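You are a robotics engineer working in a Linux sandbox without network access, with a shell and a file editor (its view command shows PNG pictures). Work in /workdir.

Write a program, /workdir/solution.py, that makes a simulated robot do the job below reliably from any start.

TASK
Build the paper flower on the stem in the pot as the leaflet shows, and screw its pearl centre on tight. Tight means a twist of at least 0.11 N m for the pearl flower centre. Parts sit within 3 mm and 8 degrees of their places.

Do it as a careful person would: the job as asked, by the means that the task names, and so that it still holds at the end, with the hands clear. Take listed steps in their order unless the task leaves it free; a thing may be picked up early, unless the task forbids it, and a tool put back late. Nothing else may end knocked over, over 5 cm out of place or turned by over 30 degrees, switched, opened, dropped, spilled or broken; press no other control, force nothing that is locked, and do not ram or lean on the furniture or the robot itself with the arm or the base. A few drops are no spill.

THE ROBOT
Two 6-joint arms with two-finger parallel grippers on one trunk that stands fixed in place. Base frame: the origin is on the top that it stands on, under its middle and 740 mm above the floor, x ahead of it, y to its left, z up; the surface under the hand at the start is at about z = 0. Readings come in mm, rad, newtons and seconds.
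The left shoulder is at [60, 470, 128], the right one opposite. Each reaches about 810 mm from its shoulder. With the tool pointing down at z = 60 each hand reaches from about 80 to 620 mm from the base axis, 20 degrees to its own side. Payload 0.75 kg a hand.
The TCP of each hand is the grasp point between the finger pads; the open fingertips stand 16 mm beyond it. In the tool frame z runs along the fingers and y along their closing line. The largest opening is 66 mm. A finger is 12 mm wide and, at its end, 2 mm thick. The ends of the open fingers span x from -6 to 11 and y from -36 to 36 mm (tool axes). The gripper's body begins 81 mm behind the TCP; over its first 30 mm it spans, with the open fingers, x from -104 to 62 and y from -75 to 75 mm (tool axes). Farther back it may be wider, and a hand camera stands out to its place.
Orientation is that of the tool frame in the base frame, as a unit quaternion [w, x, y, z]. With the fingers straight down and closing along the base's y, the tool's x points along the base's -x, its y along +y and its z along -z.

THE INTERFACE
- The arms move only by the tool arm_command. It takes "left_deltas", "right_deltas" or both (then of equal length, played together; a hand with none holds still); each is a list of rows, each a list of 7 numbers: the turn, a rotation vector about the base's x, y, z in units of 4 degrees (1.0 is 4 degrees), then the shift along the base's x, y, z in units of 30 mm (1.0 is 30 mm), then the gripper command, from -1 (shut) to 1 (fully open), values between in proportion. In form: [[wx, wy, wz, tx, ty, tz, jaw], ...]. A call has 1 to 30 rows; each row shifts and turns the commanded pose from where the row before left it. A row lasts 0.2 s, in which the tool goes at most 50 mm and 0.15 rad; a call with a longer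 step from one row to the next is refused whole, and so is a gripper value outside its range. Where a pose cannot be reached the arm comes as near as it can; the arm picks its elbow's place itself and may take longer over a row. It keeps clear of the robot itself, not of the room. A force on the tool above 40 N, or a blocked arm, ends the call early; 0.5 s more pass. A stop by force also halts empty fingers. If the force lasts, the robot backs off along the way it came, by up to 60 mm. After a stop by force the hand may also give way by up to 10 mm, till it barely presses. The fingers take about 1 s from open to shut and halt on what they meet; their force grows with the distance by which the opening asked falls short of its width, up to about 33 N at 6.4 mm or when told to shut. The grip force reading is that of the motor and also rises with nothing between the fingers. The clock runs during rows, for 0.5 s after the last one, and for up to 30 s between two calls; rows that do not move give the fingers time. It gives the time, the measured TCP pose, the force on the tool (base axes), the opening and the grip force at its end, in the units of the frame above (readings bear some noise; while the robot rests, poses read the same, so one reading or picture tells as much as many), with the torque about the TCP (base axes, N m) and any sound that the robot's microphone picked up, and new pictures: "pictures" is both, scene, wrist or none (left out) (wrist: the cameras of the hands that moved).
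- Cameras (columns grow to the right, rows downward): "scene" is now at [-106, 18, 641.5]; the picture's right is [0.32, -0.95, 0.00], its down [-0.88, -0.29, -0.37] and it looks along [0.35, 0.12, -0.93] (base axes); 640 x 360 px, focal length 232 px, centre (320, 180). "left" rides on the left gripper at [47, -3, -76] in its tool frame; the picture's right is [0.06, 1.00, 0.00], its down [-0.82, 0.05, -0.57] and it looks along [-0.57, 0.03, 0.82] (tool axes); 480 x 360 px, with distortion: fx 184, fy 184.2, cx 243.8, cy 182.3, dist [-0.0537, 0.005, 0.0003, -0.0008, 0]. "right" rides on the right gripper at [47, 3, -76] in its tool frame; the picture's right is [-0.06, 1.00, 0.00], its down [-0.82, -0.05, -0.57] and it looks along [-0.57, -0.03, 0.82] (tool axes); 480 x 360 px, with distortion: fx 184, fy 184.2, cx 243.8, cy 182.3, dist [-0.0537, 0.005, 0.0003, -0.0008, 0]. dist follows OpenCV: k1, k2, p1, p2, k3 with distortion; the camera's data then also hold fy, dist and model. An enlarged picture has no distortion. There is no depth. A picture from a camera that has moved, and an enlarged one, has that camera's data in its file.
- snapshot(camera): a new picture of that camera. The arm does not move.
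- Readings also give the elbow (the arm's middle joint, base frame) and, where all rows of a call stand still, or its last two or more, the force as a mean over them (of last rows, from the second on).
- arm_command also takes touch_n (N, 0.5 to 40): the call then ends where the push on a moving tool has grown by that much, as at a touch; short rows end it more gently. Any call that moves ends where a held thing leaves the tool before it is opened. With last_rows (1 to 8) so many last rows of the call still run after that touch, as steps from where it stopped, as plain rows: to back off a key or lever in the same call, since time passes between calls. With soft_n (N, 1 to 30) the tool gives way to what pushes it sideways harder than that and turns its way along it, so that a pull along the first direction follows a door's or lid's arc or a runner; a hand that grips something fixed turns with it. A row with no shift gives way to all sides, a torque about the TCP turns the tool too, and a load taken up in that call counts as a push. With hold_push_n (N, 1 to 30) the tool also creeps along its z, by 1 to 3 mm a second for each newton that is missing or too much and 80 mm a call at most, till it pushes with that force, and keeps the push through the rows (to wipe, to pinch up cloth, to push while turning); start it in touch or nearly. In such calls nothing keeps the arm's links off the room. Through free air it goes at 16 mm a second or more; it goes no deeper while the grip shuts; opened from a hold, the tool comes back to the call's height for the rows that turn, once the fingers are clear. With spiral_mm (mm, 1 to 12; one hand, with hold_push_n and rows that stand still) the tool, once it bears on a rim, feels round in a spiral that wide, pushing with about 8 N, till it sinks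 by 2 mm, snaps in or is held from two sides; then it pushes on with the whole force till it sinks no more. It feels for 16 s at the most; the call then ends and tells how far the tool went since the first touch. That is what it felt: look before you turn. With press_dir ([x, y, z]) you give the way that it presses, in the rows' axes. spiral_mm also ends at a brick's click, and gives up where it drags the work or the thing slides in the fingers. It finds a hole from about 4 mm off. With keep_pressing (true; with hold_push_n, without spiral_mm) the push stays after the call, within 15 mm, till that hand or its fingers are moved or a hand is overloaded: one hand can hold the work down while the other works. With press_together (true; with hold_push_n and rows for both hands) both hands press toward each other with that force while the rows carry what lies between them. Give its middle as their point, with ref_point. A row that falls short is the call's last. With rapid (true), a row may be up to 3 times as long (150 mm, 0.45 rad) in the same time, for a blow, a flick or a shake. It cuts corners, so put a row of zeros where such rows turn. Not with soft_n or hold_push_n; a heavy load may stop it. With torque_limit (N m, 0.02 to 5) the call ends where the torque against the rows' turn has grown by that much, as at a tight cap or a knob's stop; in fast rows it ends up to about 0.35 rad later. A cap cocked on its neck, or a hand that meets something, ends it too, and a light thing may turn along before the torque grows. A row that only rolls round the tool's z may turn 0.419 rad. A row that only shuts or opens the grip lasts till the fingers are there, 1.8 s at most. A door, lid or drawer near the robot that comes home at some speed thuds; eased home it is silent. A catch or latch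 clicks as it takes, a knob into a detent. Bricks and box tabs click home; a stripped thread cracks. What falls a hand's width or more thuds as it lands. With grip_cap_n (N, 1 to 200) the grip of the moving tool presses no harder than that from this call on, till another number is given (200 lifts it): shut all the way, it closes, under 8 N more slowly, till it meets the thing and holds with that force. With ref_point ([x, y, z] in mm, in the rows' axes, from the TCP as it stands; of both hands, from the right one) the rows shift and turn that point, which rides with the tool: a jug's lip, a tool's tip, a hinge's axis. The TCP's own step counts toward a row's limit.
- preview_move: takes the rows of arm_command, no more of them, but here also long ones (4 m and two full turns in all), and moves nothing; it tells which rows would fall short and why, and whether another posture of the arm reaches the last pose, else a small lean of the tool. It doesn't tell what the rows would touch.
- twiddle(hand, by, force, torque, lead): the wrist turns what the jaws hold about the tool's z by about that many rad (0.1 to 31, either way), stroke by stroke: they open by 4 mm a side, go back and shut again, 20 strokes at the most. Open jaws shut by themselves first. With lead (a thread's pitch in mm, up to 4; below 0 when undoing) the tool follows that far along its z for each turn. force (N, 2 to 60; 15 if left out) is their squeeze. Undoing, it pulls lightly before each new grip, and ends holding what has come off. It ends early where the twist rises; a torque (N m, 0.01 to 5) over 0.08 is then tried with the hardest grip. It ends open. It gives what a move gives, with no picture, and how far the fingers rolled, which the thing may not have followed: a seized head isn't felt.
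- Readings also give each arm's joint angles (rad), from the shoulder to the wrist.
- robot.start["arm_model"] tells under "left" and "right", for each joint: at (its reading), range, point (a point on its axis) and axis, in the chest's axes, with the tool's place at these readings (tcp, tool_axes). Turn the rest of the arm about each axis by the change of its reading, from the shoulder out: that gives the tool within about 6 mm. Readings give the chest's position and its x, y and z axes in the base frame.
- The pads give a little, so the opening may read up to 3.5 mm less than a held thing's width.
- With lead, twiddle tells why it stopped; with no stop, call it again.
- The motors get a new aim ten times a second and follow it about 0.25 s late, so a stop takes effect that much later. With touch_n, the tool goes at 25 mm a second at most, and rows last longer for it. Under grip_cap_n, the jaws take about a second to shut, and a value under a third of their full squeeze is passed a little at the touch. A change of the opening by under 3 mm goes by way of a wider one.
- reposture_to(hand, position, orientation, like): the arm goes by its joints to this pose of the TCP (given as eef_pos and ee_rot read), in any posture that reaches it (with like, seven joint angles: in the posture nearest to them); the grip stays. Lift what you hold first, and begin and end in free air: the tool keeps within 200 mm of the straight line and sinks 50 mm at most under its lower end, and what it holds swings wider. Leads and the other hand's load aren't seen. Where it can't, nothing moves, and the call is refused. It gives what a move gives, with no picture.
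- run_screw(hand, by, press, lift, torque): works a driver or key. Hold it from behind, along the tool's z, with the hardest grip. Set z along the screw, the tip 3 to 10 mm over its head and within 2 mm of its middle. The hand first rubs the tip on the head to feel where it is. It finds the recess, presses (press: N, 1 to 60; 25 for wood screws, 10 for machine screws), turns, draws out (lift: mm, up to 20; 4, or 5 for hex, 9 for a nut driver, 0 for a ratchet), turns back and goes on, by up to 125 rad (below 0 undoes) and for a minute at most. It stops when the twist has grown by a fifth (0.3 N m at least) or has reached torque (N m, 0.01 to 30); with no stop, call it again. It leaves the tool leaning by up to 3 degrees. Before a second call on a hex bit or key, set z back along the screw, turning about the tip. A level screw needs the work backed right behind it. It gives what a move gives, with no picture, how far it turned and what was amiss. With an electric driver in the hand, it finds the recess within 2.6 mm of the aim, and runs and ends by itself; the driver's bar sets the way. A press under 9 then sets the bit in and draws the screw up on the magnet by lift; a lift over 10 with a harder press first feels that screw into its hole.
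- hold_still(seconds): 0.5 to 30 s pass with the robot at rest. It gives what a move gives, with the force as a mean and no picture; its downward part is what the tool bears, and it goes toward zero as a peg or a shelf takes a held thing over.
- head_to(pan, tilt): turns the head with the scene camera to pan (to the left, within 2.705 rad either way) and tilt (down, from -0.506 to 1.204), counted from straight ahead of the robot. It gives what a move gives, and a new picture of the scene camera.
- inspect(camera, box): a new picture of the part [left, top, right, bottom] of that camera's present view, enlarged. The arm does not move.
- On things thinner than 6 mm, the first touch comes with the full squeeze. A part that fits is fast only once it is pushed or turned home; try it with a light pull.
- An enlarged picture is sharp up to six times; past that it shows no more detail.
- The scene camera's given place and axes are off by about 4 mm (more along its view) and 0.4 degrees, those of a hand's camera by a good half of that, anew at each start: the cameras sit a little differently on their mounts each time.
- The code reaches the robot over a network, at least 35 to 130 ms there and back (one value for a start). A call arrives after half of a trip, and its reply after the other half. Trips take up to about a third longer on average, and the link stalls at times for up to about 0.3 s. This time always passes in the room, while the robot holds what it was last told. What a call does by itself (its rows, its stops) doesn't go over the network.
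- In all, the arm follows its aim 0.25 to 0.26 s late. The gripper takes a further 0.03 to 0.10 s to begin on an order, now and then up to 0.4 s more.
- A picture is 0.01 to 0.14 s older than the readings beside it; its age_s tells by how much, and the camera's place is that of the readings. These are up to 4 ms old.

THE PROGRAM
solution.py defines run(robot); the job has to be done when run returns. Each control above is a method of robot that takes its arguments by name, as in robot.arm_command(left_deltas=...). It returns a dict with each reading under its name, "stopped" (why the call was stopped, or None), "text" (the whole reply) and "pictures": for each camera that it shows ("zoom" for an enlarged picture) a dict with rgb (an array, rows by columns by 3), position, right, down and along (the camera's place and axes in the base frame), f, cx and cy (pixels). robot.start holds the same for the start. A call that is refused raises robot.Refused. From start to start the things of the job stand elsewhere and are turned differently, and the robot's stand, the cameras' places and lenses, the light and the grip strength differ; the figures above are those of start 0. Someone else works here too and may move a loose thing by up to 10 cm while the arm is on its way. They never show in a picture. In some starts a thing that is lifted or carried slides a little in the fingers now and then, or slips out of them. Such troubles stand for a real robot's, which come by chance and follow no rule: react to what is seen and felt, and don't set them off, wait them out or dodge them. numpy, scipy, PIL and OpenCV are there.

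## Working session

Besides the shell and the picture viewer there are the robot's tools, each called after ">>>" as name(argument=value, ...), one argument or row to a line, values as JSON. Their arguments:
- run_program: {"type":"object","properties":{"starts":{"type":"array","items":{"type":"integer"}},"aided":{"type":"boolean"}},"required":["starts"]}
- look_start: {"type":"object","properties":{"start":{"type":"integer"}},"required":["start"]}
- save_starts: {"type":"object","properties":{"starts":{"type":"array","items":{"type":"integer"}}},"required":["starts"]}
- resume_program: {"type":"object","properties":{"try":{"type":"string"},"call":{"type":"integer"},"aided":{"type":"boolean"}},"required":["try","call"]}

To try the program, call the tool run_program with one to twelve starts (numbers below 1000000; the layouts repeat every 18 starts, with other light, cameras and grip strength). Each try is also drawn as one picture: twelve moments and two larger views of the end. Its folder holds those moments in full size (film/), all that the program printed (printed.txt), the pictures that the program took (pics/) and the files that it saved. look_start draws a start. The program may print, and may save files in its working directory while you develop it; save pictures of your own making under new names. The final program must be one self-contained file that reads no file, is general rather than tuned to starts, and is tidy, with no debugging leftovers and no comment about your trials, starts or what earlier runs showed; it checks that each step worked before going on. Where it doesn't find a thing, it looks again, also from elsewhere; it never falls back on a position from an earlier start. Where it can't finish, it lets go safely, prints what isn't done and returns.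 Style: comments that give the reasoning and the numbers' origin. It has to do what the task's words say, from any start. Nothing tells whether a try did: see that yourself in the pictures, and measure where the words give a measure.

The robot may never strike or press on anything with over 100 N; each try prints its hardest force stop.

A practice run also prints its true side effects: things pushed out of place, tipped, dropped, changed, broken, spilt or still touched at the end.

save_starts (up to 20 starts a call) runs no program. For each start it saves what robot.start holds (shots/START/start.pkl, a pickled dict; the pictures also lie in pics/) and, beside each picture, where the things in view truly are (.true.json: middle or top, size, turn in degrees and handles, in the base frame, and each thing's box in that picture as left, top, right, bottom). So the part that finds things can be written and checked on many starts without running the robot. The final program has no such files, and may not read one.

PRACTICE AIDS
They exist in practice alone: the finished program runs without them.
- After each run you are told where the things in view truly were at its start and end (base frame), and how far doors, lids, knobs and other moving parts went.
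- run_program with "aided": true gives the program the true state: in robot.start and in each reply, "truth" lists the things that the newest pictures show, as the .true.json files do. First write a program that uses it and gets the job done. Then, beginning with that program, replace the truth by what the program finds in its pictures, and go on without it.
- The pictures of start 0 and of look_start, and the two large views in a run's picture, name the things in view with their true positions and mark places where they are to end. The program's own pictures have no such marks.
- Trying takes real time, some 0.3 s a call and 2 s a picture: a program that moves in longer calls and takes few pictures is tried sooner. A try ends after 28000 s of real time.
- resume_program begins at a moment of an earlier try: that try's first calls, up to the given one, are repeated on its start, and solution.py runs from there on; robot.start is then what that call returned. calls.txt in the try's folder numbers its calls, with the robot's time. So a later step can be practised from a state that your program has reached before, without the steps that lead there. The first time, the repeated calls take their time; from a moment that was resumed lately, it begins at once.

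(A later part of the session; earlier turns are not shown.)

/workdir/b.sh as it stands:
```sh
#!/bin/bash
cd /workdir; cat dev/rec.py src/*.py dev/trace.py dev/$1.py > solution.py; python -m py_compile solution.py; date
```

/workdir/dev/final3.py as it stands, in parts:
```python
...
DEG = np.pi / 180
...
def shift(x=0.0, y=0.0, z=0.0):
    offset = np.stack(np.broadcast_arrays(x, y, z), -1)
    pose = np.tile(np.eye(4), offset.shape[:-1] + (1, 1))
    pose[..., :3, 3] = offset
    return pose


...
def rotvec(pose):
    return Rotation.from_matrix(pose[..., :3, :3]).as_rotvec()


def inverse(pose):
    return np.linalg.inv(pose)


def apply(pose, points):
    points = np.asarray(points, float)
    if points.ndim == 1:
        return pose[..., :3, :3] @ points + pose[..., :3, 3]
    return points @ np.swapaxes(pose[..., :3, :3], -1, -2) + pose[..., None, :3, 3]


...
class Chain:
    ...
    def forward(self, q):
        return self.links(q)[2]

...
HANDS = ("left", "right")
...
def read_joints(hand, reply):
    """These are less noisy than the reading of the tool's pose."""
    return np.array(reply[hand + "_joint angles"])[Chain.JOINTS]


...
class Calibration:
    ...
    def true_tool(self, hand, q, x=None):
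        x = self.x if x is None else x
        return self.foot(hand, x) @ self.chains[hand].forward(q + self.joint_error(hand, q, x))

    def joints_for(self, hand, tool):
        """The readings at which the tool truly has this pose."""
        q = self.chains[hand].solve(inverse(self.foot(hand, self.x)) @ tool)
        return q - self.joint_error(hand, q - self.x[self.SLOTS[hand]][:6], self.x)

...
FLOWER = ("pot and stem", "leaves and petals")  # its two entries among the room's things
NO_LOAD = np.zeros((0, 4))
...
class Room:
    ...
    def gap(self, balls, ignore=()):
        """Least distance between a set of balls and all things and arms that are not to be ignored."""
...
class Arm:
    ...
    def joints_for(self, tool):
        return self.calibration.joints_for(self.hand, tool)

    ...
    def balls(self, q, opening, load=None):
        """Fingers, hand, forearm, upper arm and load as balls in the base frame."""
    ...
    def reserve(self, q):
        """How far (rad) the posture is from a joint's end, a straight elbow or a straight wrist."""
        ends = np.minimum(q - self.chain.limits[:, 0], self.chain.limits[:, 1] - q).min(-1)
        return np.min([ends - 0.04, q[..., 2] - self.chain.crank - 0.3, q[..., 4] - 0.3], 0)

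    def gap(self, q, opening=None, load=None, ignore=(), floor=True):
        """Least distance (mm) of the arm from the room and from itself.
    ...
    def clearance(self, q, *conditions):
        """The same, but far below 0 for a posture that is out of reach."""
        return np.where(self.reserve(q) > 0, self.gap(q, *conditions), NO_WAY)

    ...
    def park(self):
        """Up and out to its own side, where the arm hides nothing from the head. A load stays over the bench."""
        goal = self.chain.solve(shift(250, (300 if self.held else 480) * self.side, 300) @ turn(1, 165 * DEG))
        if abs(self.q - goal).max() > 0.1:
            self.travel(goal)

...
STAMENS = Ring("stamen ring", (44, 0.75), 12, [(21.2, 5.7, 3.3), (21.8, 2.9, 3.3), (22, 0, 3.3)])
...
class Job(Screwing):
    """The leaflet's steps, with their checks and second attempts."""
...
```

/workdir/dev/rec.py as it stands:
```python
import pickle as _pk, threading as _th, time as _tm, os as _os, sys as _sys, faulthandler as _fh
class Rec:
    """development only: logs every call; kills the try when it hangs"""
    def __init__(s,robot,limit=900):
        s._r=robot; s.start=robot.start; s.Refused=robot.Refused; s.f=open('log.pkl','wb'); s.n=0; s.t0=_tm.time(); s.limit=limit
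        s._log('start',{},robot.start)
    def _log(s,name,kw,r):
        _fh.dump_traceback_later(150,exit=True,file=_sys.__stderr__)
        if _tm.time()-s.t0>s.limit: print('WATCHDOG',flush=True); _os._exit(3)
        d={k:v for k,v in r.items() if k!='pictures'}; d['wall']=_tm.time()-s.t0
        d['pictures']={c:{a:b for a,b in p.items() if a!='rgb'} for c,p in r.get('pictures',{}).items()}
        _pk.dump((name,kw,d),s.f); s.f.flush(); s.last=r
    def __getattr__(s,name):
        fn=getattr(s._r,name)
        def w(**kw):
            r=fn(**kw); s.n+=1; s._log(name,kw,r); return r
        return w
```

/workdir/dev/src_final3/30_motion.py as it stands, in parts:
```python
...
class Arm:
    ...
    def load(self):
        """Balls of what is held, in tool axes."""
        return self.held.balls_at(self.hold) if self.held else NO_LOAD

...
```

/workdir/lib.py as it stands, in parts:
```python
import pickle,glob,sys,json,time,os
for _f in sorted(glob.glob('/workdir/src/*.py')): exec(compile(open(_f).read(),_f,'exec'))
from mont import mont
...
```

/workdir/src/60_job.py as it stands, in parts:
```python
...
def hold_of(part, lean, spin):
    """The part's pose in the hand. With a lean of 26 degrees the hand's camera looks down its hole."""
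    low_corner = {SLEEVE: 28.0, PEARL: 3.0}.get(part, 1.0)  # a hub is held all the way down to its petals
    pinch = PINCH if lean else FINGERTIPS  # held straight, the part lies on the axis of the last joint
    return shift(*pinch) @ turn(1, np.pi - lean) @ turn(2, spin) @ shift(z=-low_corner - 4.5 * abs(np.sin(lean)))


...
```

>>> run_program(
  starts=[59,78,89,81],
  aided=true,
)

```text
start 59: the program ran to its end; ended at 452 s after 299 calls; force stops 0; side effects: none; picture: runs/069_start59/film.png
truly, at the start (base frame, mm): weighted flower pot middle [259.0, -2.0, 99.0], turned 88.0 degrees; green paper leaf pair middle [332.0, -315.0, 18.0], turned -167.0 degrees; green stem sleeve middle [352.0, -115.0, 29.0], turned -91.0 degrees; teal paper calyx middle [46.0, -245.0, 6.0], turned 121.0 degrees; large purple petal ring middle [446.0, 309.0, 21.0], turned 38.0 degrees; pink petal ring middle [212.0, 299.0, 18.0], turned -18.0 degrees; small white petal ring middle [437.0, 7.0, 7.0], turned -75.0 degrees; yellow stamen ring middle [152.0, 187.0, 6.0], turned 154.0 degrees; pearl flower centre middle [329.0, -225.0, 18.0], turned -73.0 degrees; leaf board middle [330.0, -219.0, 3.0], turned -90.0 degrees; petal board middle [343.0, 265.0, 3.0], turned -90.0 degrees; flower leaflet middle [625.0, -18.0, 133.0], turned -92.0 degrees
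truly, at the end (base frame, mm): weighted flower pot middle [259.0, -2.0, 99.0], turned 88.0 degrees; green paper leaf pair middle [332.0, -315.0, 18.0], turned -167.0 degrees; green stem sleeve middle [352.0, -115.0, 29.0], turned -91.0 degrees; teal paper calyx middle [46.0, -245.0, 6.0], turned 121.0 degrees; large purple petal ring middle [446.0, 309.0, 21.0], turned 38.0 degrees; pink petal ring middle [213.0, 299.0, 18.0], turned -18.0 degrees; small white petal ring middle [437.0, 7.0, 7.0], turned -75.0 degrees; yellow stamen ring middle [252.0, 200.0, 12.0], turned -50.0 degrees; pearl flower centre middle [329.0, -225.0, 18.0], turned -73.0 degrees; orange t-shirt middle [297.0, 537.0, 40.0], its own corners (two of the hem, then the upper outer ends) [[378.0, 556.0, 11.0], [298.0, 570.0, 6.0], [224.0, 604.0, 6.0], [329.0, 459.0, 11.0]], the middle of its top edge [217.0, 499.0, 16.0], 19% lying open; t-shirt tray middle [383.0, 543.0, 23.0], turned -90.0 degrees; blue t-shirt middle [467.0, 549.0, 34.0], its own corners (two of the hem, then the upper outer ends) [[514.0, 572.0, 6.0], [501.0, 512.0, 5.0], [480.0, 470.0, 5.0], [436.0, 579.0, 5.0]], the middle of its top edge [480.0, 493.0, 33.0], 19% lying open; petal board middle [343.0, 265.0, 3.0], turned -90.0 degrees; leaf board middle [330.0, -219.0, 3.0], turned -90.0 degrees

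start 78: the program ran to its end; ended at 277 s after 148 calls; force stops 0; side effects: none; picture: runs/069_start78/film.png
truly, at the start (base frame, mm): weighted flower pot middle [384.0, 8.0, 99.0], turned -170.0 degrees; green paper leaf pair middle [399.0, -147.0, 18.0], turned 154.0 degrees; green stem sleeve middle [347.0, 133.0, 29.0], turned -174.0 degrees; teal paper calyx middle [353.0, -292.0, 12.0], turned 148.0 degrees; large purple petal ring middle [482.0, 340.0, 21.0], turned -70.0 degrees; pink petal ring middle [187.0, 279.0, 16.0], turned 59.0 degrees; small white petal ring middle [213.0, -89.0, 10.0], turned 14.0 degrees; yellow stamen ring middle [157.0, 33.0, 6.0], turned 54.0 degrees; pearl flower centre middle [448.0, -281.0, 18.0], turned -73.0 degrees; petal board middle [341.0, 267.0, 3.0], turned -88.0 degrees; leaf board middle [325.0, -229.0, 3.0], turned -87.0 degrees; flower leaflet middle [630.0, 12.0, 133.0], turned -91.0 degrees; orange t-shirt middle [297.0, 537.0, 40.0], its own corners (two of the hem, then the upper outer ends) [[378.0, 557.0, 11.0], [298.0, 570.0, 6.0], [224.0, 604.0, 6.0], [329.0, 459.0, 11.0]], the middle of its top edge [217.0, 499.0, 16.0], 19% lying open
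truly, at the end (base frame, mm): weighted flower pot middle [384.0, 8.0, 99.0], turned -170.0 degrees; green paper leaf pair middle [399.0, -147.0, 18.0], turned 154.0 degrees; green stem sleeve middle [347.0, 133.0, 29.0], turned -174.0 degrees; teal paper calyx middle [353.0, -292.0, 12.0], turned 148.0 degrees; large purple petal ring middle [482.0, 340.0, 21.0], turned -70.0 degrees; pink petal ring middle [187.0, 279.0, 16.0], turned 59.0 degrees; small white petal ring middle [213.0, -89.0, 10.0], turned 14.0 degrees; yellow stamen ring middle [128.0, 80.0, 6.0], turned -11.0 degrees; pearl flower centre middle [448.0, -281.0, 18.0], turned -73.0 degrees; orange t-shirt middle [297.0, 537.0, 40.0], its own corners (two of the hem, then the upper outer ends) [[378.0, 557.0, 11.0], [298.0, 570.0, 6.0], [224.0, 604.0, 6.0], [329.0, 459.0, 11.0]], the middle of its top edge [217.0, 499.0, 16.0], 19% lying open; t-shirt tray middle [383.0, 543.0, 23.0], turned -90.0 degrees; blue t-shirt middle [467.0, 549.0, 34.0], its own corners (two of the hem, then the upper outer ends) [[514.0, 572.0, 6.0], [501.0, 512.0, 5.0], [479.0, 470.0, 5.0], [436.0, 579.0, 5.0]], the middle of its top edge [480.0, 493.0, 33.0], 19% lying open; petal board middle [341.0, 267.0, 3.0], turned -88.0 degrees; leaf board middle [325.0, -229.0, 3.0], turned -87.0 degrees
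Setback 0 the stamen ring is not where it was
Setback 2 the left arm was stopped: it cannot go that far
Setback 3 the left arm was stopped: it cannot go that far
Setback 4 the left arm was stopped: it cannot go that far
Setback 5 the left arm was stopped: it cannot go that far
Setback 6 the left arm was stopped: it cannot go that far

start 89: the program ran to its end; ended at 470 s after 316 calls; force stops 0; side effects: none; picture: runs/069_start89/film.png
truly, at the start (base frame, mm): weighted flower pot middle [201.0, -75.0, 99.0], turned -177.0 degrees; green paper leaf pair middle [439.0, -121.0, 14.0], turned 124.0 degrees; green stem sleeve middle [222.0, 52.0, 10.0], turned 176.0 degrees; teal paper calyx middle [267.0, -425.0, 10.0], turned -167.0 degrees; large purple petal ring middle [406.0, 283.0, 21.0], turned 87.0 degrees; pink petal ring middle [202.0, 268.0, 18.0], turned 145.0 degrees; small white petal ring middle [413.0, -352.0, 13.0], turned -150.0 degrees; yellow stamen ring middle [479.0, 14.0, 6.0], turned -106.0 degrees; pearl flower centre middle [52.0, -279.0, 12.0], turned -32.0 degrees; leaf board middle [343.0, -285.0, 3.0], turned -90.0 degrees; petal board middle [343.0, 222.0, 3.0], turned -93.0 degrees; flower leaflet middle [633.0, -53.0, 133.0], turned -89.0 degrees
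truly, at the end (base frame, mm): weighted flower pot middle [201.0, -75.0, 99.0], turned -177.0 degrees; green paper leaf pair middle [439.0, -121.0, 14.0], turned 124.0 degrees; green stem sleeve middle [222.0, 52.0, 10.0], turned 176.0 degrees; teal paper calyx middle [267.0, -425.0, 10.0], turned -167.0 degrees; large purple petal ring middle [406.0, 283.0, 21.0], turned 87.0 degrees; pink petal ring middle [202.0, 268.0, 18.0], turned 145.0 degrees; small white petal ring middle [413.0, -352.0, 13.0], turned -150.0 degrees; yellow stamen ring middle [291.0, 120.0, 12.0], turned -88.0 degrees; pearl flower centre middle [52.0, -279.0, 12.0], turned -32.0 degrees; orange t-shirt middle [297.0, 487.0, 40.0], its own corners (two of the hem, then the upper outer ends) [[378.0, 506.0, 11.0], [298.0, 520.0, 6.0], [224.0, 554.0, 6.0], [329.0, 409.0, 11.0]], the middle of its top edge [217.0, 449.0, 16.0], 19% lying open; t-shirt tray middle [383.0, 493.0, 23.0], turned -90.0 degrees; blue t-shirt middle [467.0, 499.0, 34.0], its own corners (two of the hem, then the upper outer ends) [[514.0, 522.0, 6.0], [501.0, 462.0, 5.0], [480.0, 420.0, 5.0], [436.0, 529.0, 5.0]], the middle of its top edge [480.0, 443.0, 33.0], 19% lying open; leaf board middle [343.0, -285.0, 3.0], turned -90.0 degrees; petal board middle [343.0, 222.0, 3.0], turned -93.0 degrees

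start 81: the program ran to its end; ended at 440 s after 292 calls; force stops 0; side effects: none; picture: runs/069_start81/film.png
truly, at the start (base frame, mm): weighted flower pot middle [390.0, 7.0, 99.0], turned -117.0 degrees; green paper leaf pair middle [428.0, -235.0, 18.0], turned 98.0 degrees; green stem sleeve middle [129.0, 203.0, 23.0], turned -1.0 degrees; teal paper calyx middle [303.0, -372.0, 11.0], turned 129.0 degrees; large purple petal ring middle [403.0, 330.0, 21.0], turned 90.0 degrees; pink petal ring middle [154.0, 18.0, 12.0], turned 121.0 degrees; small white petal ring middle [108.0, -168.0, 7.0], turned 76.0 degrees; yellow stamen ring middle [477.0, 186.0, 12.0], turned -156.0 degrees; pearl flower centre middle [189.0, -294.0, 16.0], turned -165.0 degrees; petal board middle [343.0, 265.0, 3.0], turned -90.0 degrees; leaf board middle [343.0, -235.0, 3.0], turned -90.0 degrees; flower leaflet middle [624.0, 0.0, 133.0], turned -89.0 degrees; orange t-shirt middle [297.0, 537.0, 40.0], its own corners (two of the hem, then the upper outer ends) [[378.0, 557.0, 11.0], [298.0, 570.0, 6.0], [224.0, 604.0, 6.0], [329.0, 459.0, 11.0]], the middle of its top edge [217.0, 499.0, 16.0], 19% lying open; t-shirt tray middle [383.0, 543.0, 23.0], turned -90.0 degrees
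truly, at the end (base frame, mm): weighted flower pot middle [390.0, 7.0, 99.0], turned -117.0 degrees; green paper leaf pair middle [428.0, -235.0, 18.0], turned 98.0 degrees; green stem sleeve middle [129.0, 203.0, 23.0], turned -1.0 degrees; teal paper calyx middle [303.0, -372.0, 11.0], turned 129.0 degrees; large purple petal ring middle [403.0, 329.0, 21.0], turned 90.0 degrees; pink petal ring middle [154.0, 18.0, 12.0], turned 121.0 degrees; small white petal ring middle [108.0, -168.0, 7.0], turned 76.0 degrees; yellow stamen ring middle [335.0, 198.0, 12.0], turned -108.0 degrees; pearl flower centre middle [189.0, -294.0, 16.0], turned -165.0 degrees; orange t-shirt middle [297.0, 537.0, 40.0], its own corners (two of the hem, then the upper outer ends) [[378.0, 557.0, 11.0], [298.0, 570.0, 6.0], [224.0, 604.0, 6.0], [329.0, 459.0, 11.0]], the middle of its top edge [217.0, 499.0, 16.0], 19% lying open; t-shirt tray middle [383.0, 543.0, 23.0], turned -90.0 degrees; blue t-shirt middle [467.0, 549.0, 34.0], its own corners (two of the hem, then the upper outer ends) [[514.0, 572.0, 6.0], [501.0, 512.0, 5.0], [479.0, 470.0, 5.0], [436.0, 579.0, 5.0]], the middle of its top edge [480.0, 493.0, 33.0], 19% lying open; petal board middle [343.0, 264.0, 3.0], turned -90.0 degrees; leaf board middle [343.0, -235.0, 3.0], turned -90.0 degrees
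Setback 0 the stamen ring is not where it was
```

```bash
cd /workdir && for T in runs/069_start*/trace.txt; do awk '/choose_grip (pick )?stamen/{f=1} f&&/glide/{g=$0; sub(/.*miss/,"",g); sub(/F.*/,"",g)} f&&/set_opening 28/{w=$6" "$7} f&&/settle/{s=$0; sub(/.*miss/,"",s)} f&&/set_opening 0 /{print "arrive" g, "narrow", w, "end" s, "shut", $6; f=0}' $T; done; grep -n "choose_grip\|SETBACK\|glide" runs/069_start78/trace.txt | cut -c1-170 | head -24; cat > a_.py <<'E'
import pickle
f=open('runs/069_start78/log.pkl','rb');n=0;c=0
for _ in range(2000):
    try: name,kw,d=pickle.load(f)
    except EOFError: break
    if 'as far as' in d.get('text','') and c<2:
        c+=1;print(n,len(list(kw.values())[0]),d['text'][:900].replace('\n',' | '))
    n+=1
E
./py a_.py; sed -n 1,150p src/30_motion.py
```

```text
arrive [ 0.3 -1.1 -2.2]  narrow 27.9 0.0N end [ 0.2 -0.3  3.5] shut 22.3
arrive [-0.3  0.5 -1.5]  narrow 27.9 0.1N end [0.1 0.2 3.2] shut 22.9
arrive [ 0.9  1.6 -1.9]  narrow 27.9 0.1N end [-0.1 -0.1  3.4] shut 22.9
arrive [ 1.1 -0.1  1.3]  narrow 27.9 0.1N end [ 0.6 -0.4  3.8] shut 22.3
arrive [-1.2 -1.7 -1.8]  narrow 27.9 0.0N end [0.1 0.5 4.9] shut 22.6
arrive [0.7 1.2 0.1]  narrow 27.6 0.1N end [ 0.6 -0.5  3.7] shut 22.9
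arrive [-0.8 -1.1 -0.1]  narrow 27.9 0.0N end [-0.1  0.5  3.7] shut 22.6
arrive [0.8 0.3 1.7]  narrow 28.1 0.0N end [-0.1 -0.3  3.5] shut 22.8
arrive [ 1.2 -2.4 -1.1]  narrow 27.9 0.0N end [-0.5  0.1  5.6] shut 22.9
arrive [ 1.1 -0.1 -0.7]  narrow 27.9 0.0N end [ 0.2 -0.2  3.8] shut 22.9
arrive [ 1.2  0.9 -0.3]  narrow 27.8 0.0N end [-0.  -0.3  3.4] shut 22.4
arrive [-0.2  0.3 -0.3]  narrow 27.9 0.1N end [ 0.7 -0.1  4.7] shut 22.8
arrive [-0.   0.7 -1.5]  narrow 27.7 0.0N end [ 0.3 -0.1  4. ] shut 22.5
arrive [ 0.4 -0.3  0.3]  narrow 27.6 0.0N end [0.4 0.4 4.3] shut 22.8
arrive [-0.7  1.8  1.8]  narrow 28.1 0.0N end [0.2 0.2 1.4] shut 22.8
arrive [0.1 1.2 4. ]  narrow 27.8 0.1N end [-0.1  0.1  8.3] shut 22.5
arrive [ 0.3 -0.7  3. ]  narrow 27.6 0.1N end [0.4 0.2 4.4] shut 23.0
arrive [-2.4 -2.9  4.5]  narrow 27.8 0.1N end [ 0.8 -0.1  4.8] shut 22.3
arrive [ 0.6 -1.1  0.3]  narrow 28.1 0.1N end [-0.1 -0.3  4. ] shut 22.8
arrive [ 0.9 -0.8  0.4]  narrow 27.8 0.1N end [0.4 0.7 5.6] shut 22.8
arrive [ 1.5 -2.3 -1.6]  narrow 27.6 0.1N end [-0.1  0.1  3.8] shut 22.3
14:[61 0s] choose_grip stamen ring left [ 1.2  0.  18.7] lean 26.0 side 0.0 spin 150.0
17:[65 105s] glide left to [149.2  29.2  37.9] miss [-0.1 -0.  -0.4] F[0.9, 1.4, -1.7]
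20:[66 0s] SETBACK the stamen ring is not where it was
23:[74 0s] choose_grip stamen ring right [ 1.2  0.  18.7] lean 26.0 side 0.0 spin 18.0
26:[78 126s] glide right to [135.3 -50.7  37. ] miss [-0.9  0.3 -0.8] F[0.2, -0.1, -1.0]
29:[81 129s] glide right to [135.2 -51.7  23.9] miss [0.8 0.3 1.7] F[0.1, 0.0, -0.9]
38:[100 154s] glide right to [136.8  73.3  31.6] miss [-0.9  0.1  0.3] F[0.3, -0.4, -1.0]
44:[109 0s] choose_grip stamen ring left [ 1.2  0.  18.7] lean 26.0 side 0.0 spin -168.0
47:[113 180s] glide left to [119.6  80.1  38.2] miss [-1.3  0.7  0.4] F[0.4, -2.0, -1.4]
50:[115 181s] SETBACK the left arm was stopped: it cannot go that far
54:[119 0s] choose_grip stamen ring left [ 1.2  0.  18.7] lean 26.0 side 0.0 spin -156.0
57:[122 202s] SETBACK the left arm was stopped: it cannot go that far
61:[126 0s] choose_grip stamen ring left [ 1.2  0.  18.7] lean 26.0 side 0.0 spin 180.0
64:[129 222s] SETBACK the left arm was stopped: it cannot go that far
68:[133 0s] choose_grip stamen ring left [ 1.2  0.  18.7] lean 26.0 side 0.0 spin -168.0
71:[137 244s] glide left to [119.4  80.2  37.9] miss [ 0.9  0.3 -0.3] F[0.1, -2.4, 0.2]
74:[139 246s] SETBACK the left arm was stopped: it cannot go that far
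78:[143 0s] choose_grip stamen ring left [ 1.2  0.  18.7] lean 26.0 side 0.0 spin -156.0
81:[146 267s] SETBACK the left arm was stopped: it cannot go that far
115 4 clock: 180.8 | left_eef_pos: [120.6, 87.9, 31.2] | left_ee_rot: [-0.021, 0.974, 0.098, 0.204] | left_force: [1.1, 10.7, 0.5] | left_wrist_torque: [-0.26, 0.05, -0.11] | left_gripper_width: 43.0 | left_grip_force: 0.0 | left_joint angles: [1.616, 0.342, 0.0, 1.859, -0.454, 1.094, -1.086] | left_elbow: [53.0, 314.0, 390.9] | left hand out of reach, approached as far as the arm can: row 2 (row 2: the arm would meet the robot's body; short by 3.0 mm and 0.035 rad) | right_eef_pos: [248.1, -481.6, 298.9] | right_ee_rot: [0.129, 0.002, 0.992, -0.003] | right_force: [2.7, 0.6, 1.4] | right_wrist_torque: [-0.06, -0.08, -0.03] | right_gripper_width: 35.8 | right_grip_force: 0.0 | right_joint angles: [-0.075, -0.696, 0.0, 1.943, 0.014, 1.639, -0.068] | right_elbow: [-86.0, -459.1, 396.0] | left joints allow a turn about the tool's z of: [1.92, 0.0] | chest position: [0.1, -0.1, 128.2] | chest axes: [[1.0, 0.0, 0.0], [0.0, 1.0, 0.0], [0.
122 6 clock: 201.8 | left_eef_pos: [122.4, 85.4, 41.8] | left_ee_rot: [-0.021, 0.972, 0.116, 0.203] | left_force: [-0.5, 9.9, 0.3] | left_wrist_torque: [-0.15, 0.0, -0.11] | left_gripper_width: 58.1 | left_grip_force: 0.1 | left_joint angles: [1.609, 0.33, 0.0, 1.834, -0.442, 1.129, -1.073] | left_elbow: [54.2, 317.0, 392.9] | left hand out of reach, approached as far as the arm can: row 5 (row 5: the arm would meet the robot's body; short by 4.0 mm and 0.017 rad) | right_eef_pos: [247.4, -481.4, 299.7] | right_ee_rot: [0.13, 0.002, 0.992, -0.002] | right_force: [2.4, 0.7, 0.2] | right_wrist_torque: [0.01, -0.04, -0.04] | right_gripper_width: 35.8 | right_grip_force: 0.1 | right_joint angles: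 [-0.077, -0.698, 0.0, 1.941, 0.014, 1.641, -0.07] | right_elbow: [-87.1, -458.9, 395.9] | left joints allow a turn about the tool's z of: [1.92, 0.0] | chest position: [0.1, -0.1, 128.2] | chest axes: [[1.0, 0.0, 0.0], [0.0, 1.0, 0.0], [0.0, 0.


# ------------------------------------------------------------------------------------------------
# Moving the arms
# ------------------------------------------------------------------------------------------------

class Setback(Exception):
    """A step did not work. The caller looks again and retries, or gives up."""


FULL_OPENING = 66.0
EASE = 6.0  # the open fingers stand so far off a hub
# The hand without its fingers as balls (x, y, z, radius in tool axes), read off side views of it:
# rail, camera, bracket, motor, wrist.
HAND_BALLS = np.array([[2, y, -86, 22] for y in (-60, -30, 0, 30, 60)]
                      + [[52, 0, -83, 12], [33, 0, -88, 10], [-89, 0, -116, 30], [-55, 0, -122, 22],
                         [-10, 0, -115, 30], [0, 0, -160, 38], [0, 0, -200, 40]], float)
# One finger; y counts outward from its pad.
FINGER_BALLS = np.array([[3, 1, 11, 5], [3, 4, 0, 10], [3, 9, -20, 17], [3, 14, -46, 27]], float)
STIFFNESS = np.array([250, 250, 280, 60, 90, 10]) * 1e3  # N mm per rad of each joint, measured by pressing on the bench
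FLOWER = ("pot and stem", "leaves and petals")  # its two entries among the room's things
NO_LOAD = np.zeros((0, 4))
NO_WAY = -999.0  # the clearance, or the merit, of a posture that will not do
# What is fixed to the bench, as upright cylinders (x, y, radius, bottom, top): the foot, clamp and
# leaning pole of the head's mast, and the arms' feet with the berth that the robot itself gives them.
FIXTURES = np.array([[0, 0, 52, 0, 25], [0, 0, 40, 0, 95]]
                    + [[-0.25 * z + 10, 0, 32, z, z + 60] for z in range(60, 660, 60)]
                    + [[60, y, 104, 0, 210] for y in (-470, 470)], float)
# Boxes (low corner, high corner): the back and side walls; and, with y counted from the middle of the
# left board, the neighbour's end of the bench with its tray of shirts.
WALLS = np.array([[[735, -999, 0], [999, 999, 999]], [[-999, -999, 0], [999, -640, 999]]], float)
NEIGHBOUR = np.array([[[195, 170, 0], [600, 999, 50]], [[205, 185, 0], [600, 999, 130]]], float)
LEAFLET_SIZE = (420, 297)  # A3
LEAFLET_STAND = shift(z=8) @ turn(1, 30 * DEG)  # its easel, seen from the middle of the lower edge


def tip_corners(opening):
    """The ends of the two pads, in tool axes."""
    return list(itertools.product((-2, 9), (-opening / 2, opening / 2), FINGERTIPS[2:]))


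def box_gap(points, low, high):
    """Distance of each point from a box; below 0 inside it."""
    beyond = np.maximum(low - points, points - high)
    return norm(np.maximum(beyond, 0), axis=-1) + np.minimum(beyond.max(-1), 0)


class Room:
    """What the arms have to keep clear of."""

    def __init__(self):
        self.boxes = WALLS
        self.leaflet = None
        self.things = {}  # upright cylinders for each thing
        self.arms = {}

    @property
    def stem(self):
        return self.things[FLOWER[0]][0, :2]

    def gap(self, balls, ignore=()):
        """Least distance between a set of balls and all things and arms that are not to be ignored."""
        points = balls[..., :3]
        gap = np.min([box_gap(points, *box) for box in self.boxes], 0)
        if self.leaflet is not None:
            half, height = LEAFLET_SIZE[0] / 2, LEAFLET_SIZE[1]
            gap = np.minimum(gap, box_gap(apply(inverse(self.leaflet), points), [0, -half, -8], [200, half, height]))
        for x, y, radius, bottom, top in np.concatenate(
                [FIXTURES] + [shape for thing, shape in self.things.items() if thing not in ignore]):
            aside = np.hypot(points[..., 0] - x, points[..., 1] - y) - radius
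            above = np.maximum(points[..., 2] - top, bottom - points[..., 2])
            gap = np.minimum(gap, np.where((aside > 0) & (above > 0), np.hypot(aside, above), np.maximum(aside, above)))
        for other in self.arms.values():
            if other.hand not in ignore:
                for *centre, radius in other.balls(other.q, FULL_OPENING):
                    gap = np.minimum(gap, norm(points - centre, axis=-1) - radius - 10)
        return (gap - balls[..., 3]).min(-1)


class Arm:
    """One arm, steered by its joints so that their friction can be allowed for."""

    def __init__(self, robot, hand, calibration, room):
        self.robot, self.hand, self.calibration, self.room = robot, hand, calibration, room
        self.chain = calibration.chains[hand]
        self.side = np.sign(self.chain.shoulder[1])
        self.opening = FULL_OPENING  # as last ordered
        self.held, self.hold = None, None  # the part in the fingers, and its pose in tool axes
        self.mishaps = []  # postures in which something has gone wrong
        self.berth = 121.0  # the robot refuses to aim a fingertip within 118 mm of the middle of the arm's foot
        self.note(robot.start)
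        self.aim = self.q - np.mean(self.dead_band(self.q), 0)  # where the motors are taken to be aiming
        self.aim_weight = 2  # how many moves' worth of evidence there is for that
        room.arms[hand] = self

    def note(self, reply):
        self.q = read_joints(self.hand, reply)
        self.width = reply[self.hand + "_gripper_width"]
        self.roll_torque = -self.chain.forward(self.q)[:3, 2] @ reply[self.hand + "_wrist_torque"]  # of the last joint

    @property
    def tool(self):
        return self.calibration.true_tool(self.hand, self.q)

    @property
    def load(self):
        """Balls of what is held, in tool axes."""
        return self.held.balls_at(self.hold) if self.held else NO_LOAD

    def joints_for(self, tool):
        return self.calibration.joints_for(self.hand, tool)

    def dead_band(self, q):
        """Reading minus aim of each joint after turning up, and after turning down (measured by
        stepping each to and fro). In between, friction holds the joint."""
        low = np.zeros(np.shape(q)) + [-3.3, -5.3, -5.4, -3.3, -2.7, -3.7]
        high = np.zeros(np.shape(q)) + [2.8, 14.1, 5.5, 3.3, 5.7, 3.7]
        low[..., 1:3] += [28, 7] * self.chain.levers(q)  # sag and friction grow with the load
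        high[..., 1:3] += [85, 25] * self.chain.levers(q)
        return low / 1000, high / 1000

    def balls(self, q, opening, load=None):
        """Fingers, hand, forearm, upper arm and load as balls in the base frame."""
        fingers = (FINGER_BALLS + [0, opening / 2, 0, 0])[:, None] * [[1, 1, 1, 1], [1, -1, 1, 1]]
        local = np.concatenate([fingers.reshape(-1, 4), HAND_BALLS, self.load if load is None else load])
        elbow, wrist, _ = self.chain.links(q)
        links = [wrist + (elbow - wrist) * share for share in (0.15, 0.3, 0.5, 0.75, 1)] + [self.chain.corner(q)]
        centres = np.concatenate([np.stack(links, -2),
                                  apply(self.calibration.true_tool(self.hand, q), local[:, :3])], -2)
        radii = np.broadcast_to(np.r_[36, 34, 30, 34, 42, 42, local[:, 3]], centres.shape[:-1])
        return np.concatenate([centres, radii[..., None]], -1)

    def way_out(self, tool, opening):
        """The shift that this pose needs for the fingertips, where the motors take them to be, to keep their berth."""
        tips = apply(self.chain.forward(self.joints_for(tool)), tip_corners(opening))
        tips = (tips - self.chain.shoulder) * [1, 1, 0]
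        return unit(tips.mean(-2)) * np.maximum(self.berth - norm(tips, axis=-1).min(-1, keepdims=True), 0)

    def reserve(self, q):
        """How far (rad) the posture is from a joint's end, a straight elbow or a straight wrist."""
        ends = np.minimum(q - self.chain.limits[:, 0], self.chain.limits[:, 1] - q).min(-1)
        return np.min([ends - 0.04, q[..., 2] - self.chain.crank - 0.3, q[..., 4] - 0.3], 0)

    def gap(self, q, opening=None, load=None, ignore=(), floor=True):
        """Least distance (mm) of the arm from the room and from itself.
        Without floor, the fingertips and the load may come down to the bench."""
        balls = self.balls(q, max(self.opening, self.width) if opening is None else opening, load)
        body = balls[..., 10:14 + len(HAND_BALLS), :]  # from the fingers' roots to the wrist
        low = balls if floor else body
        gap = np.minimum(self.room.gap(balls, (self.hand, *ignore)), (low[..., 2] - low[..., 3]).min(-1) - BOARD_TOP)
```

```bash
cd /workdir && cat > dev/guard.py <<'E'
def run(robot):
    robot=_R[0]=Rec(robot,900);job=Job(robot);out=[];rng=np.random.default_rng(1)
    job.room.things[FLOWER[0]]=np.array([[300,0,60,0,200.]])
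    for arm in job.arms: arm.park()
    del job.room.things[FLOWER[0]]
    t0=_tm.time()
    for k in range(20000):
        if _tm.time()-t0>330 or len(out)>=900: break
        arm=job.arms[k%2]
        r,a=rng.uniform(80,190),rng.uniform(-75,75)*DEG
        pose=shift(r*np.cos(a),r*np.sin(a),rng.choice([0,0,0,25,70]))
        tool=pose@inverse(hold_of(STAMENS,rng.uniform(-42,42)*DEG,rng.uniform(0,6.28)))
        q=arm.joints_for(tool)
        g=arm.clearance(q,36,NO_LOAD,HANDS,False)
        if not 4<g<60: continue
        up=arm.joints_for(shift(40,0,120)@tool)
        if arm.reserve(up)<0 or abs(up-q).max()>1: continue
        part=np.r_[np.linspace(arm.aim,up,7),[q]]
        poses=arm.chain.forward(part)
        rows=np.c_[rotvec(poses[1:]@inverse(poses[:-1]))/(4*DEG),np.diff(poses[:,:3,3],axis=0)/30,np.full(len(part)-1,2*40/66-1)]
        try: t=robot.preview_move(**{arm.hand+'_deltas':rows.tolist()})['text']
        except robot.Refused as e: t='REFUSED '+str(e)
        out.append((arm.hand,q,g,t))
    _pk.dump((robot.start,out),open('guard.pkl','wb'));print(len(out),sum('body' in o[3] for o in out))
E
./b.sh guard
```

```text
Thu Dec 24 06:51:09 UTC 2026
```

>>> run_program(
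  starts=[78],
  aided=true,
)

```text
start 78: the program ran to its end; ended at 119 s after 902 calls; force stops 0; side effects: none; picture: runs/070_start78/film.png
truly, at the start (base frame, mm): weighted flower pot middle [384.0, 8.0, 99.0], turned -170.0 degrees; green paper leaf pair middle [399.0, -147.0, 18.0], turned 154.0 degrees; green stem sleeve middle [347.0, 133.0, 29.0], turned -174.0 degrees; teal paper calyx middle [353.0, -292.0, 12.0], turned 148.0 degrees; large purple petal ring middle [482.0, 340.0, 21.0], turned -70.0 degrees; pink petal ring middle [187.0, 279.0, 16.0], turned 59.0 degrees; small white petal ring middle [213.0, -89.0, 10.0], turned 14.0 degrees; yellow stamen ring middle [157.0, 33.0, 6.0], turned 54.0 degrees; pearl flower centre middle [448.0, -281.0, 18.0], turned -73.0 degrees; petal board middle [341.0, 267.0, 3.0], turned -88.0 degrees; leaf board middle [325.0, -229.0, 3.0], turned -87.0 degrees; flower leaflet middle [630.0, 12.0, 133.0], turned -91.0 degrees; orange t-shirt middle [297.0, 537.0, 40.0], its own corners (two of the hem, then the upper outer ends) [[378.0, 557.0, 11.0], [298.0, 570.0, 6.0], [224.0, 604.0, 6.0], [329.0, 459.0, 11.0]], the middle of its top edge [217.0, 499.0, 16.0], 19% lying open
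truly, at the end (base frame, mm): weighted flower pot middle [384.0, 8.0, 99.0], turned -170.0 degrees; green paper leaf pair middle [399.0, -147.0, 18.0], turned 154.0 degrees; green stem sleeve middle [347.0, 133.0, 29.0], turned -174.0 degrees; teal paper calyx middle [353.0, -292.0, 12.0], turned 148.0 degrees; large purple petal ring middle [482.0, 340.0, 21.0], turned -70.0 degrees; pink petal ring middle [187.0, 279.0, 16.0], turned 59.0 degrees; small white petal ring middle [213.0, -89.0, 10.0], turned 14.0 degrees; yellow stamen ring middle [157.0, 33.0, 6.0], turned 54.0 degrees; pearl flower centre middle [448.0, -281.0, 18.0], turned -73.0 degrees; orange t-shirt middle [297.0, 537.0, 40.0], its own corners (two of the hem, then the upper outer ends) [[378.0, 557.0, 11.0], [298.0, 570.0, 6.0], [224.0, 604.0, 6.0], [329.0, 459.0, 11.0]], the middle of its top edge [217.0, 499.0, 16.0], 19% lying open; t-shirt tray middle [383.0, 543.0, 23.0], turned -90.0 degrees; blue t-shirt middle [467.0, 549.0, 34.0], its own corners (two of the hem, then the upper outer ends) [[514.0, 572.0, 6.0], [501.0, 512.0, 5.0], [479.0, 470.0, 5.0], [436.0, 579.0, 5.0]], the middle of its top edge [480.0, 493.0, 33.0], 19% lying open; petal board middle [341.0, 267.0, 3.0], turned -88.0 degrees; leaf board middle [325.0, -229.0, 3.0], turned -87.0 degrees
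900 25
```

```bash
cd /workdir && cat > a_.py <<'E'
import pickle,collections,re,glob
exec(''.join(open(f).read() for f in sorted(glob.glob('src/*.py'))))
np.set_printoptions(precision=0,suppress=True,linewidth=200)
start,out=pickle.load(open('runs/070_start78/guard.pkl','rb'))
class R: pass
r=R();r.start=start;r.Refused=Exception
job=Job(r);A={a.hand:a for a in job.arms}
print(collections.Counter(re.sub(r'[-\d.]+','#',o[3])[:200] for o in out).most_common(4))
for h,q,g,t in out:
    if 'body' in t:
        T=A[h].chain.forward(q)
        print(h,'gap %.0f'%g,'tcp',T[:3,3],'motor',apply(T,np.array([-89,0,-116.])),'wrist',apply(T,np.array([0,0,-160.])),re.findall(r'row (\d+)[^|;]*?body',t),re.findall(r'([\d.]+) mm',t)[:2])
print([o[3][:500] for o in out if 'body' in o[3]][:1])
E
./py a_.py
```

```text
[('every row is in reach', 875), ("left hand would fall short: row # (row #: the arm would meet the robot's body; short by # mm and # rad; no clear posture reaches the last pose from here; it does with the tool turned by [#, #, #] rad ", 12), ("right hand would fall short: row # (row #: the arm would meet the robot's body; short by # mm and # rad; no clear posture reaches the last pose from here; it does with the tool turned by [#, #, #] rad", 12), ("left hand would fall short: row # (row #: the arm would meet the robot's body; short by # mm and # rad; no clear posture reaches the last pose from here)", 1)]
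left gap 7 tcp [ 77. -64.  17.] motor [-15. -76. 130.] wrist [ 71. -64. 177.] ['7'] ['5.0']
right gap 9 tcp [ 85. -31.  18.] motor [ 73.  24. 153.] wrist [ 93. -71. 173.] ['7'] ['18.0']
left gap 7 tcp [68. 66. 17.] motor [ 73. -18. 136.] wrist [ 67.  72. 177.] ['7'] ['11.0']
right gap 8 tcp [ 77. -28.  18.] motor [ 58.  14. 157.] wrist [ 99. -76. 170.] ['7'] ['12.0']
left gap 5 tcp [66. 57. 17.] motor [183.  32. 102.] wrist [112.  47. 170.] ['7'] ['19.0']
left gap 10 tcp [45. 86. 18.] motor [ 53.  79. 164.] wrist [-18. 147. 152.] ['7'] ['13.0']
left gap 10 tcp [36. 78. 41.] motor [170.  95.  96.] wrist [116.  88. 179.] ['7'] ['21.0']
left gap 4 tcp [70. 47. 18.] motor [ 52.  55. 163.] wrist [141.  12. 158.] ['7'] ['23.0']
right gap 14 tcp [ 96. -26.  18.] motor [ 78.  35. 150.] wrist [105. -57. 175.] ['7'] ['5.0']
right gap 14 tcp [ 48. -73.  41.] motor [ 180. -101.   98.] wrist [125. -90. 180.] ['7'] ['8.0']
right gap 8 tcp [ 76. -51.  18.] motor [ 72.  24. 143.] wrist [ 78. -69. 177.] ['7'] ['17.0']
left gap 12 tcp [45. 74. 41.] motor [  5. 202.  99.] wrist [ 22. 149. 180.] ['7'] ['20.0']
right gap 6 tcp [75. 60. 17.] motor [180.   7. 104.] wrist [115.  40. 171.] ['7'] ['15.0']
left gap 7 tcp [87. 21. 16.] motor [184. -75.  67.] wrist [147. -39. 152.] ['7'] ['12.0']
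left gap 6 tcp [91. -1. 18.] motor [ 46.  61. 143.] wrist [101. -15. 177.] ['7'] ['16.0']
left gap 5 tcp [32. 99. 16.] motor [-83. 159.  84.] wrist [-29. 130. 161.] ['7'] ['8.0']
left gap 6 tcp [64. 69. 15.] motor [ -7. 191.  51.] wrist [ 14. 154. 141.] ['7'] ['21.0']
right gap 8 tcp [ 81. -26.  18.] motor [ 61. -40. 163.] wrist [142.  18. 160.] ['7'] ['12.0']
right gap 14 tcp [ 85. -34.  18.] motor [ 66.  22. 152.] wrist [ 98. -70. 174.] ['7'] ['4.0']
left gap 9 tcp [52. 89. 18.] motor [-19.  91. 146.] wrist [ 76.  88. 176.] ['7'] ['5.0']
right gap 7 tcp [36. 91. 16.] motor [167.  68.  77.] wrist [110.  78. 158.] ['7'] ['17.0']
right gap 6 tcp [ 41. -83.  15.] motor [ -50. -187.   62.] wrist [ -17. -150.  148.] ['7'] ['27.0']
left gap 16 tcp [22. 88. 41.] motor [-65. 195.  89.] wrist [-33. 156. 175.] ['7'] ['17.0']
right gap 4 tcp [58. 63. 17.] motor [172.  61. 108.] wrist [ 97.  62. 172.] ['7'] ['16.0']
right gap 10 tcp [40. 93. 18.] motor [ 36.  94. 164.] wrist [133.  79. 148.] ['7'] ['4.0']
["left hand would fall short: row 7 (row 7: the arm would meet the robot's body; short by 5.0 mm and 0.0 rad; no clear posture reaches the last pose from here; it does with the tool turned by [-0.035, 0.262, 0.0] rad about the base axes)"]
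```

```bash
cd /workdir && cat > a_.py <<'E'
import pickle,collections,re,glob
exec(''.join(open(f).read() for f in sorted(glob.glob('src/*.py'))))
np.set_printoptions(precision=2,suppress=True,linewidth=200)
start,out=pickle.load(open('runs/070_start78/guard.pkl','rb'))
class R: pass
r=R();r.start=start;r.Refused=Exception
job=Job(r);A={a.hand:a for a in job.arms};a=A['left']
q=read_joints('left',{'left_joint angles':[1.616, 0.342, 0.0, 1.859, -0.454, 1.094, -1.086]})
T=a.chain.forward(q);print(q,T,a.calibration.true_tool('left',q),a.chain.limits,sep='\n')
b=a.balls(q,40)
print(np.c_[b,[job.room.gap(x[None],HANDS) for x in b]].round())
print(a.gap(q,36,NO_LOAD,HANDS,False),a.reserve(q))
E
./py a_.py; sed -n 40,60p runs/069_start78/trace.txt | cut -c1-200; ls runs/069_start78/film
```

```text
[ 1.62  0.34  1.86 -0.45  1.09 -1.09]
[[  0.9    0.2    0.39 120.6 ]
 [  0.18  -0.98   0.08  87.71]
 [  0.4   -0.    -0.92  31.09]
 [  0.     0.     0.     1.  ]]
[[  0.9    0.2    0.39 120.6 ]
 [  0.18  -0.98   0.08  87.71]
 [  0.4   -0.    -0.92  31.09]
 [  0.     0.     0.     1.  ]]
[[-3.05  3.05]
 [-1.82  1.22]
 [ 0.03  3.11]
 [-3.05  3.05]
 [-1.83  2.2 ]
 [-3.05  3.05]]
[[ 44. 108. 240.  36.  65.]
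 [ 45. 144. 267.  34. 102.]
 [ 47. 192. 302.  30. 154.]
 [ 50. 253. 347.  34. 143.]
 [ 53. 313. 391.  42. 146.]
 [ 55. 369. 411.  42. 159.]
 [132.  69.  22.   5.  92.]
 [124. 110.  22.   5. 108.]
 [128.  65.  32.  10.  82.]
 [119. 112.  32.  10. 101.]
 [121.  58.  51.  17.  69.]
 [110. 115.  51.  17.  93.]
 [112.  51.  74.  27.  56.]
 [ 98. 118.  75.  27.  86.]
 [ 77. 140. 111.  22.  99.]
 [ 83. 110. 111.  22.  77.]
 [ 89.  81. 111.  22.  60.]
 [ 94.  52. 111.  22.  47.]
 [100.  22. 110.  22.  43.]
 [135.  90. 128.  12. 114.]
 [116.  86. 125.  10.  99.]
 [ -5.  62. 101.  30.  -7.]
 [ 23.  68. 121.  22.  19.]
 [ 66.  76. 132.  30.  42.]
 [ 58.  75. 178.  38.  38.]
 [ 42.  71. 214.  40.  31.]]
-6.600792893039422 0.794
[105 159s] set_opening 36.0 -> 35.8 0.0N
[108 0s]   rec scene stamen ring q0.99 [127.5  80.1   0.4] ax[1.7 0.3] tilt 1.8 yaw 7.5 o025
[109 0s]   rec scene stamen ring q0.22 [376.4   3.   74.7] ax[-15.9  17.9] tilt 24.7 yaw 19.4 o026
[109 0s]   rec scene stamen ring q0.23 [363.9   2.8  88.5] ax[-10.5  19.6] tilt 22.8 yaw 0.6 o027
[109 0s] choose_grip stamen ring left [ 1.2  0.  18.7] lean 26.0 side 0.0 spin -168.0
[111 0s]   rec left stamen ring q0.87 [128.5  80.7   0.7] ax[ 1.2 -0.5] tilt 1.3 yaw 14.4 o028
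[111 0s]   fit 2 left stamen ring q0.94 [128.6  80.6  -0.2] ax[1.1 0.2] tilt 1.1 yaw 15.1 o029
[113 180s] glide left to [119.6  80.1  38.2] miss [-1.3  0.7  0.4] F[0.4, -2.0, -1.4]
[114 0s]   rec left stamen ring q0.83 [128.1  80.5   1.2] ax[ 2.1 -0.4] tilt 2.1 yaw 19.0 o030
[114 0s]   fit 3 left stamen ring q0.87 [128.5  80.5  -0.7] ax[1.2 0. ] tilt 1.2 yaw 25.2 o031
[115 181s] SETBACK the left arm was stopped: it cannot go that far
[118 0s]   rec scene stamen ring q0.98 [127.6  80.2   0.2] ax[1.5 0.1] tilt 1.5 yaw 22.2 o032
[119 0s]   rec scene stamen ring q0.23 [371.3   1.6  77.4] ax[-3.2 24. ] tilt 25.0 yaw 26.1 o033
[119 0s]   rec scene stamen ring q0.23 [361.3   1.7  91.4] ax[-8.1 23.7] tilt 25.9 yaw 28.0 o034
[119 0s] choose_grip stamen ring left [ 1.2  0.  18.7] lean 26.0 side 0.0 spin -156.0
[121 0s]   rec left stamen ring q0.86 [128.5  80.6   0.6] ax[ 0.8 -0.7] tilt 1.1 yaw 29.8 o035
[121 0s]   fit 2 left stamen ring q0.94 [128.5  80.4  -0.5] ax[0.8 0.3] tilt 0.9 yaw 34.6 o036
[122 202s] SETBACK the left arm was stopped: it cannot go that far
[125 0s]   rec scene stamen ring q0.99 [127.   79.9   1.8] ax[1.5 0.4] tilt 1.5 yaw -2.1 o037
[126 0s]   rec scene stamen ring q0.21 [376.1   2.6  74.7] ax[-12.9  21.1] tilt 25.5 yaw -7.2 o038
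[126 0s]   rec scene stamen ring q0.21 [359.5   1.6  91.3] ax[-2.3 23.9] tilt 24.8 yaw 24.3 o039
00_0s.png
01_15s.png
02_36s.png
03_53s.png
04_75s.png
05_102s.png
06_116s.png
07_137s.png
08_168s.png
09_202s.png
10_241s.png
11_277s.png
```

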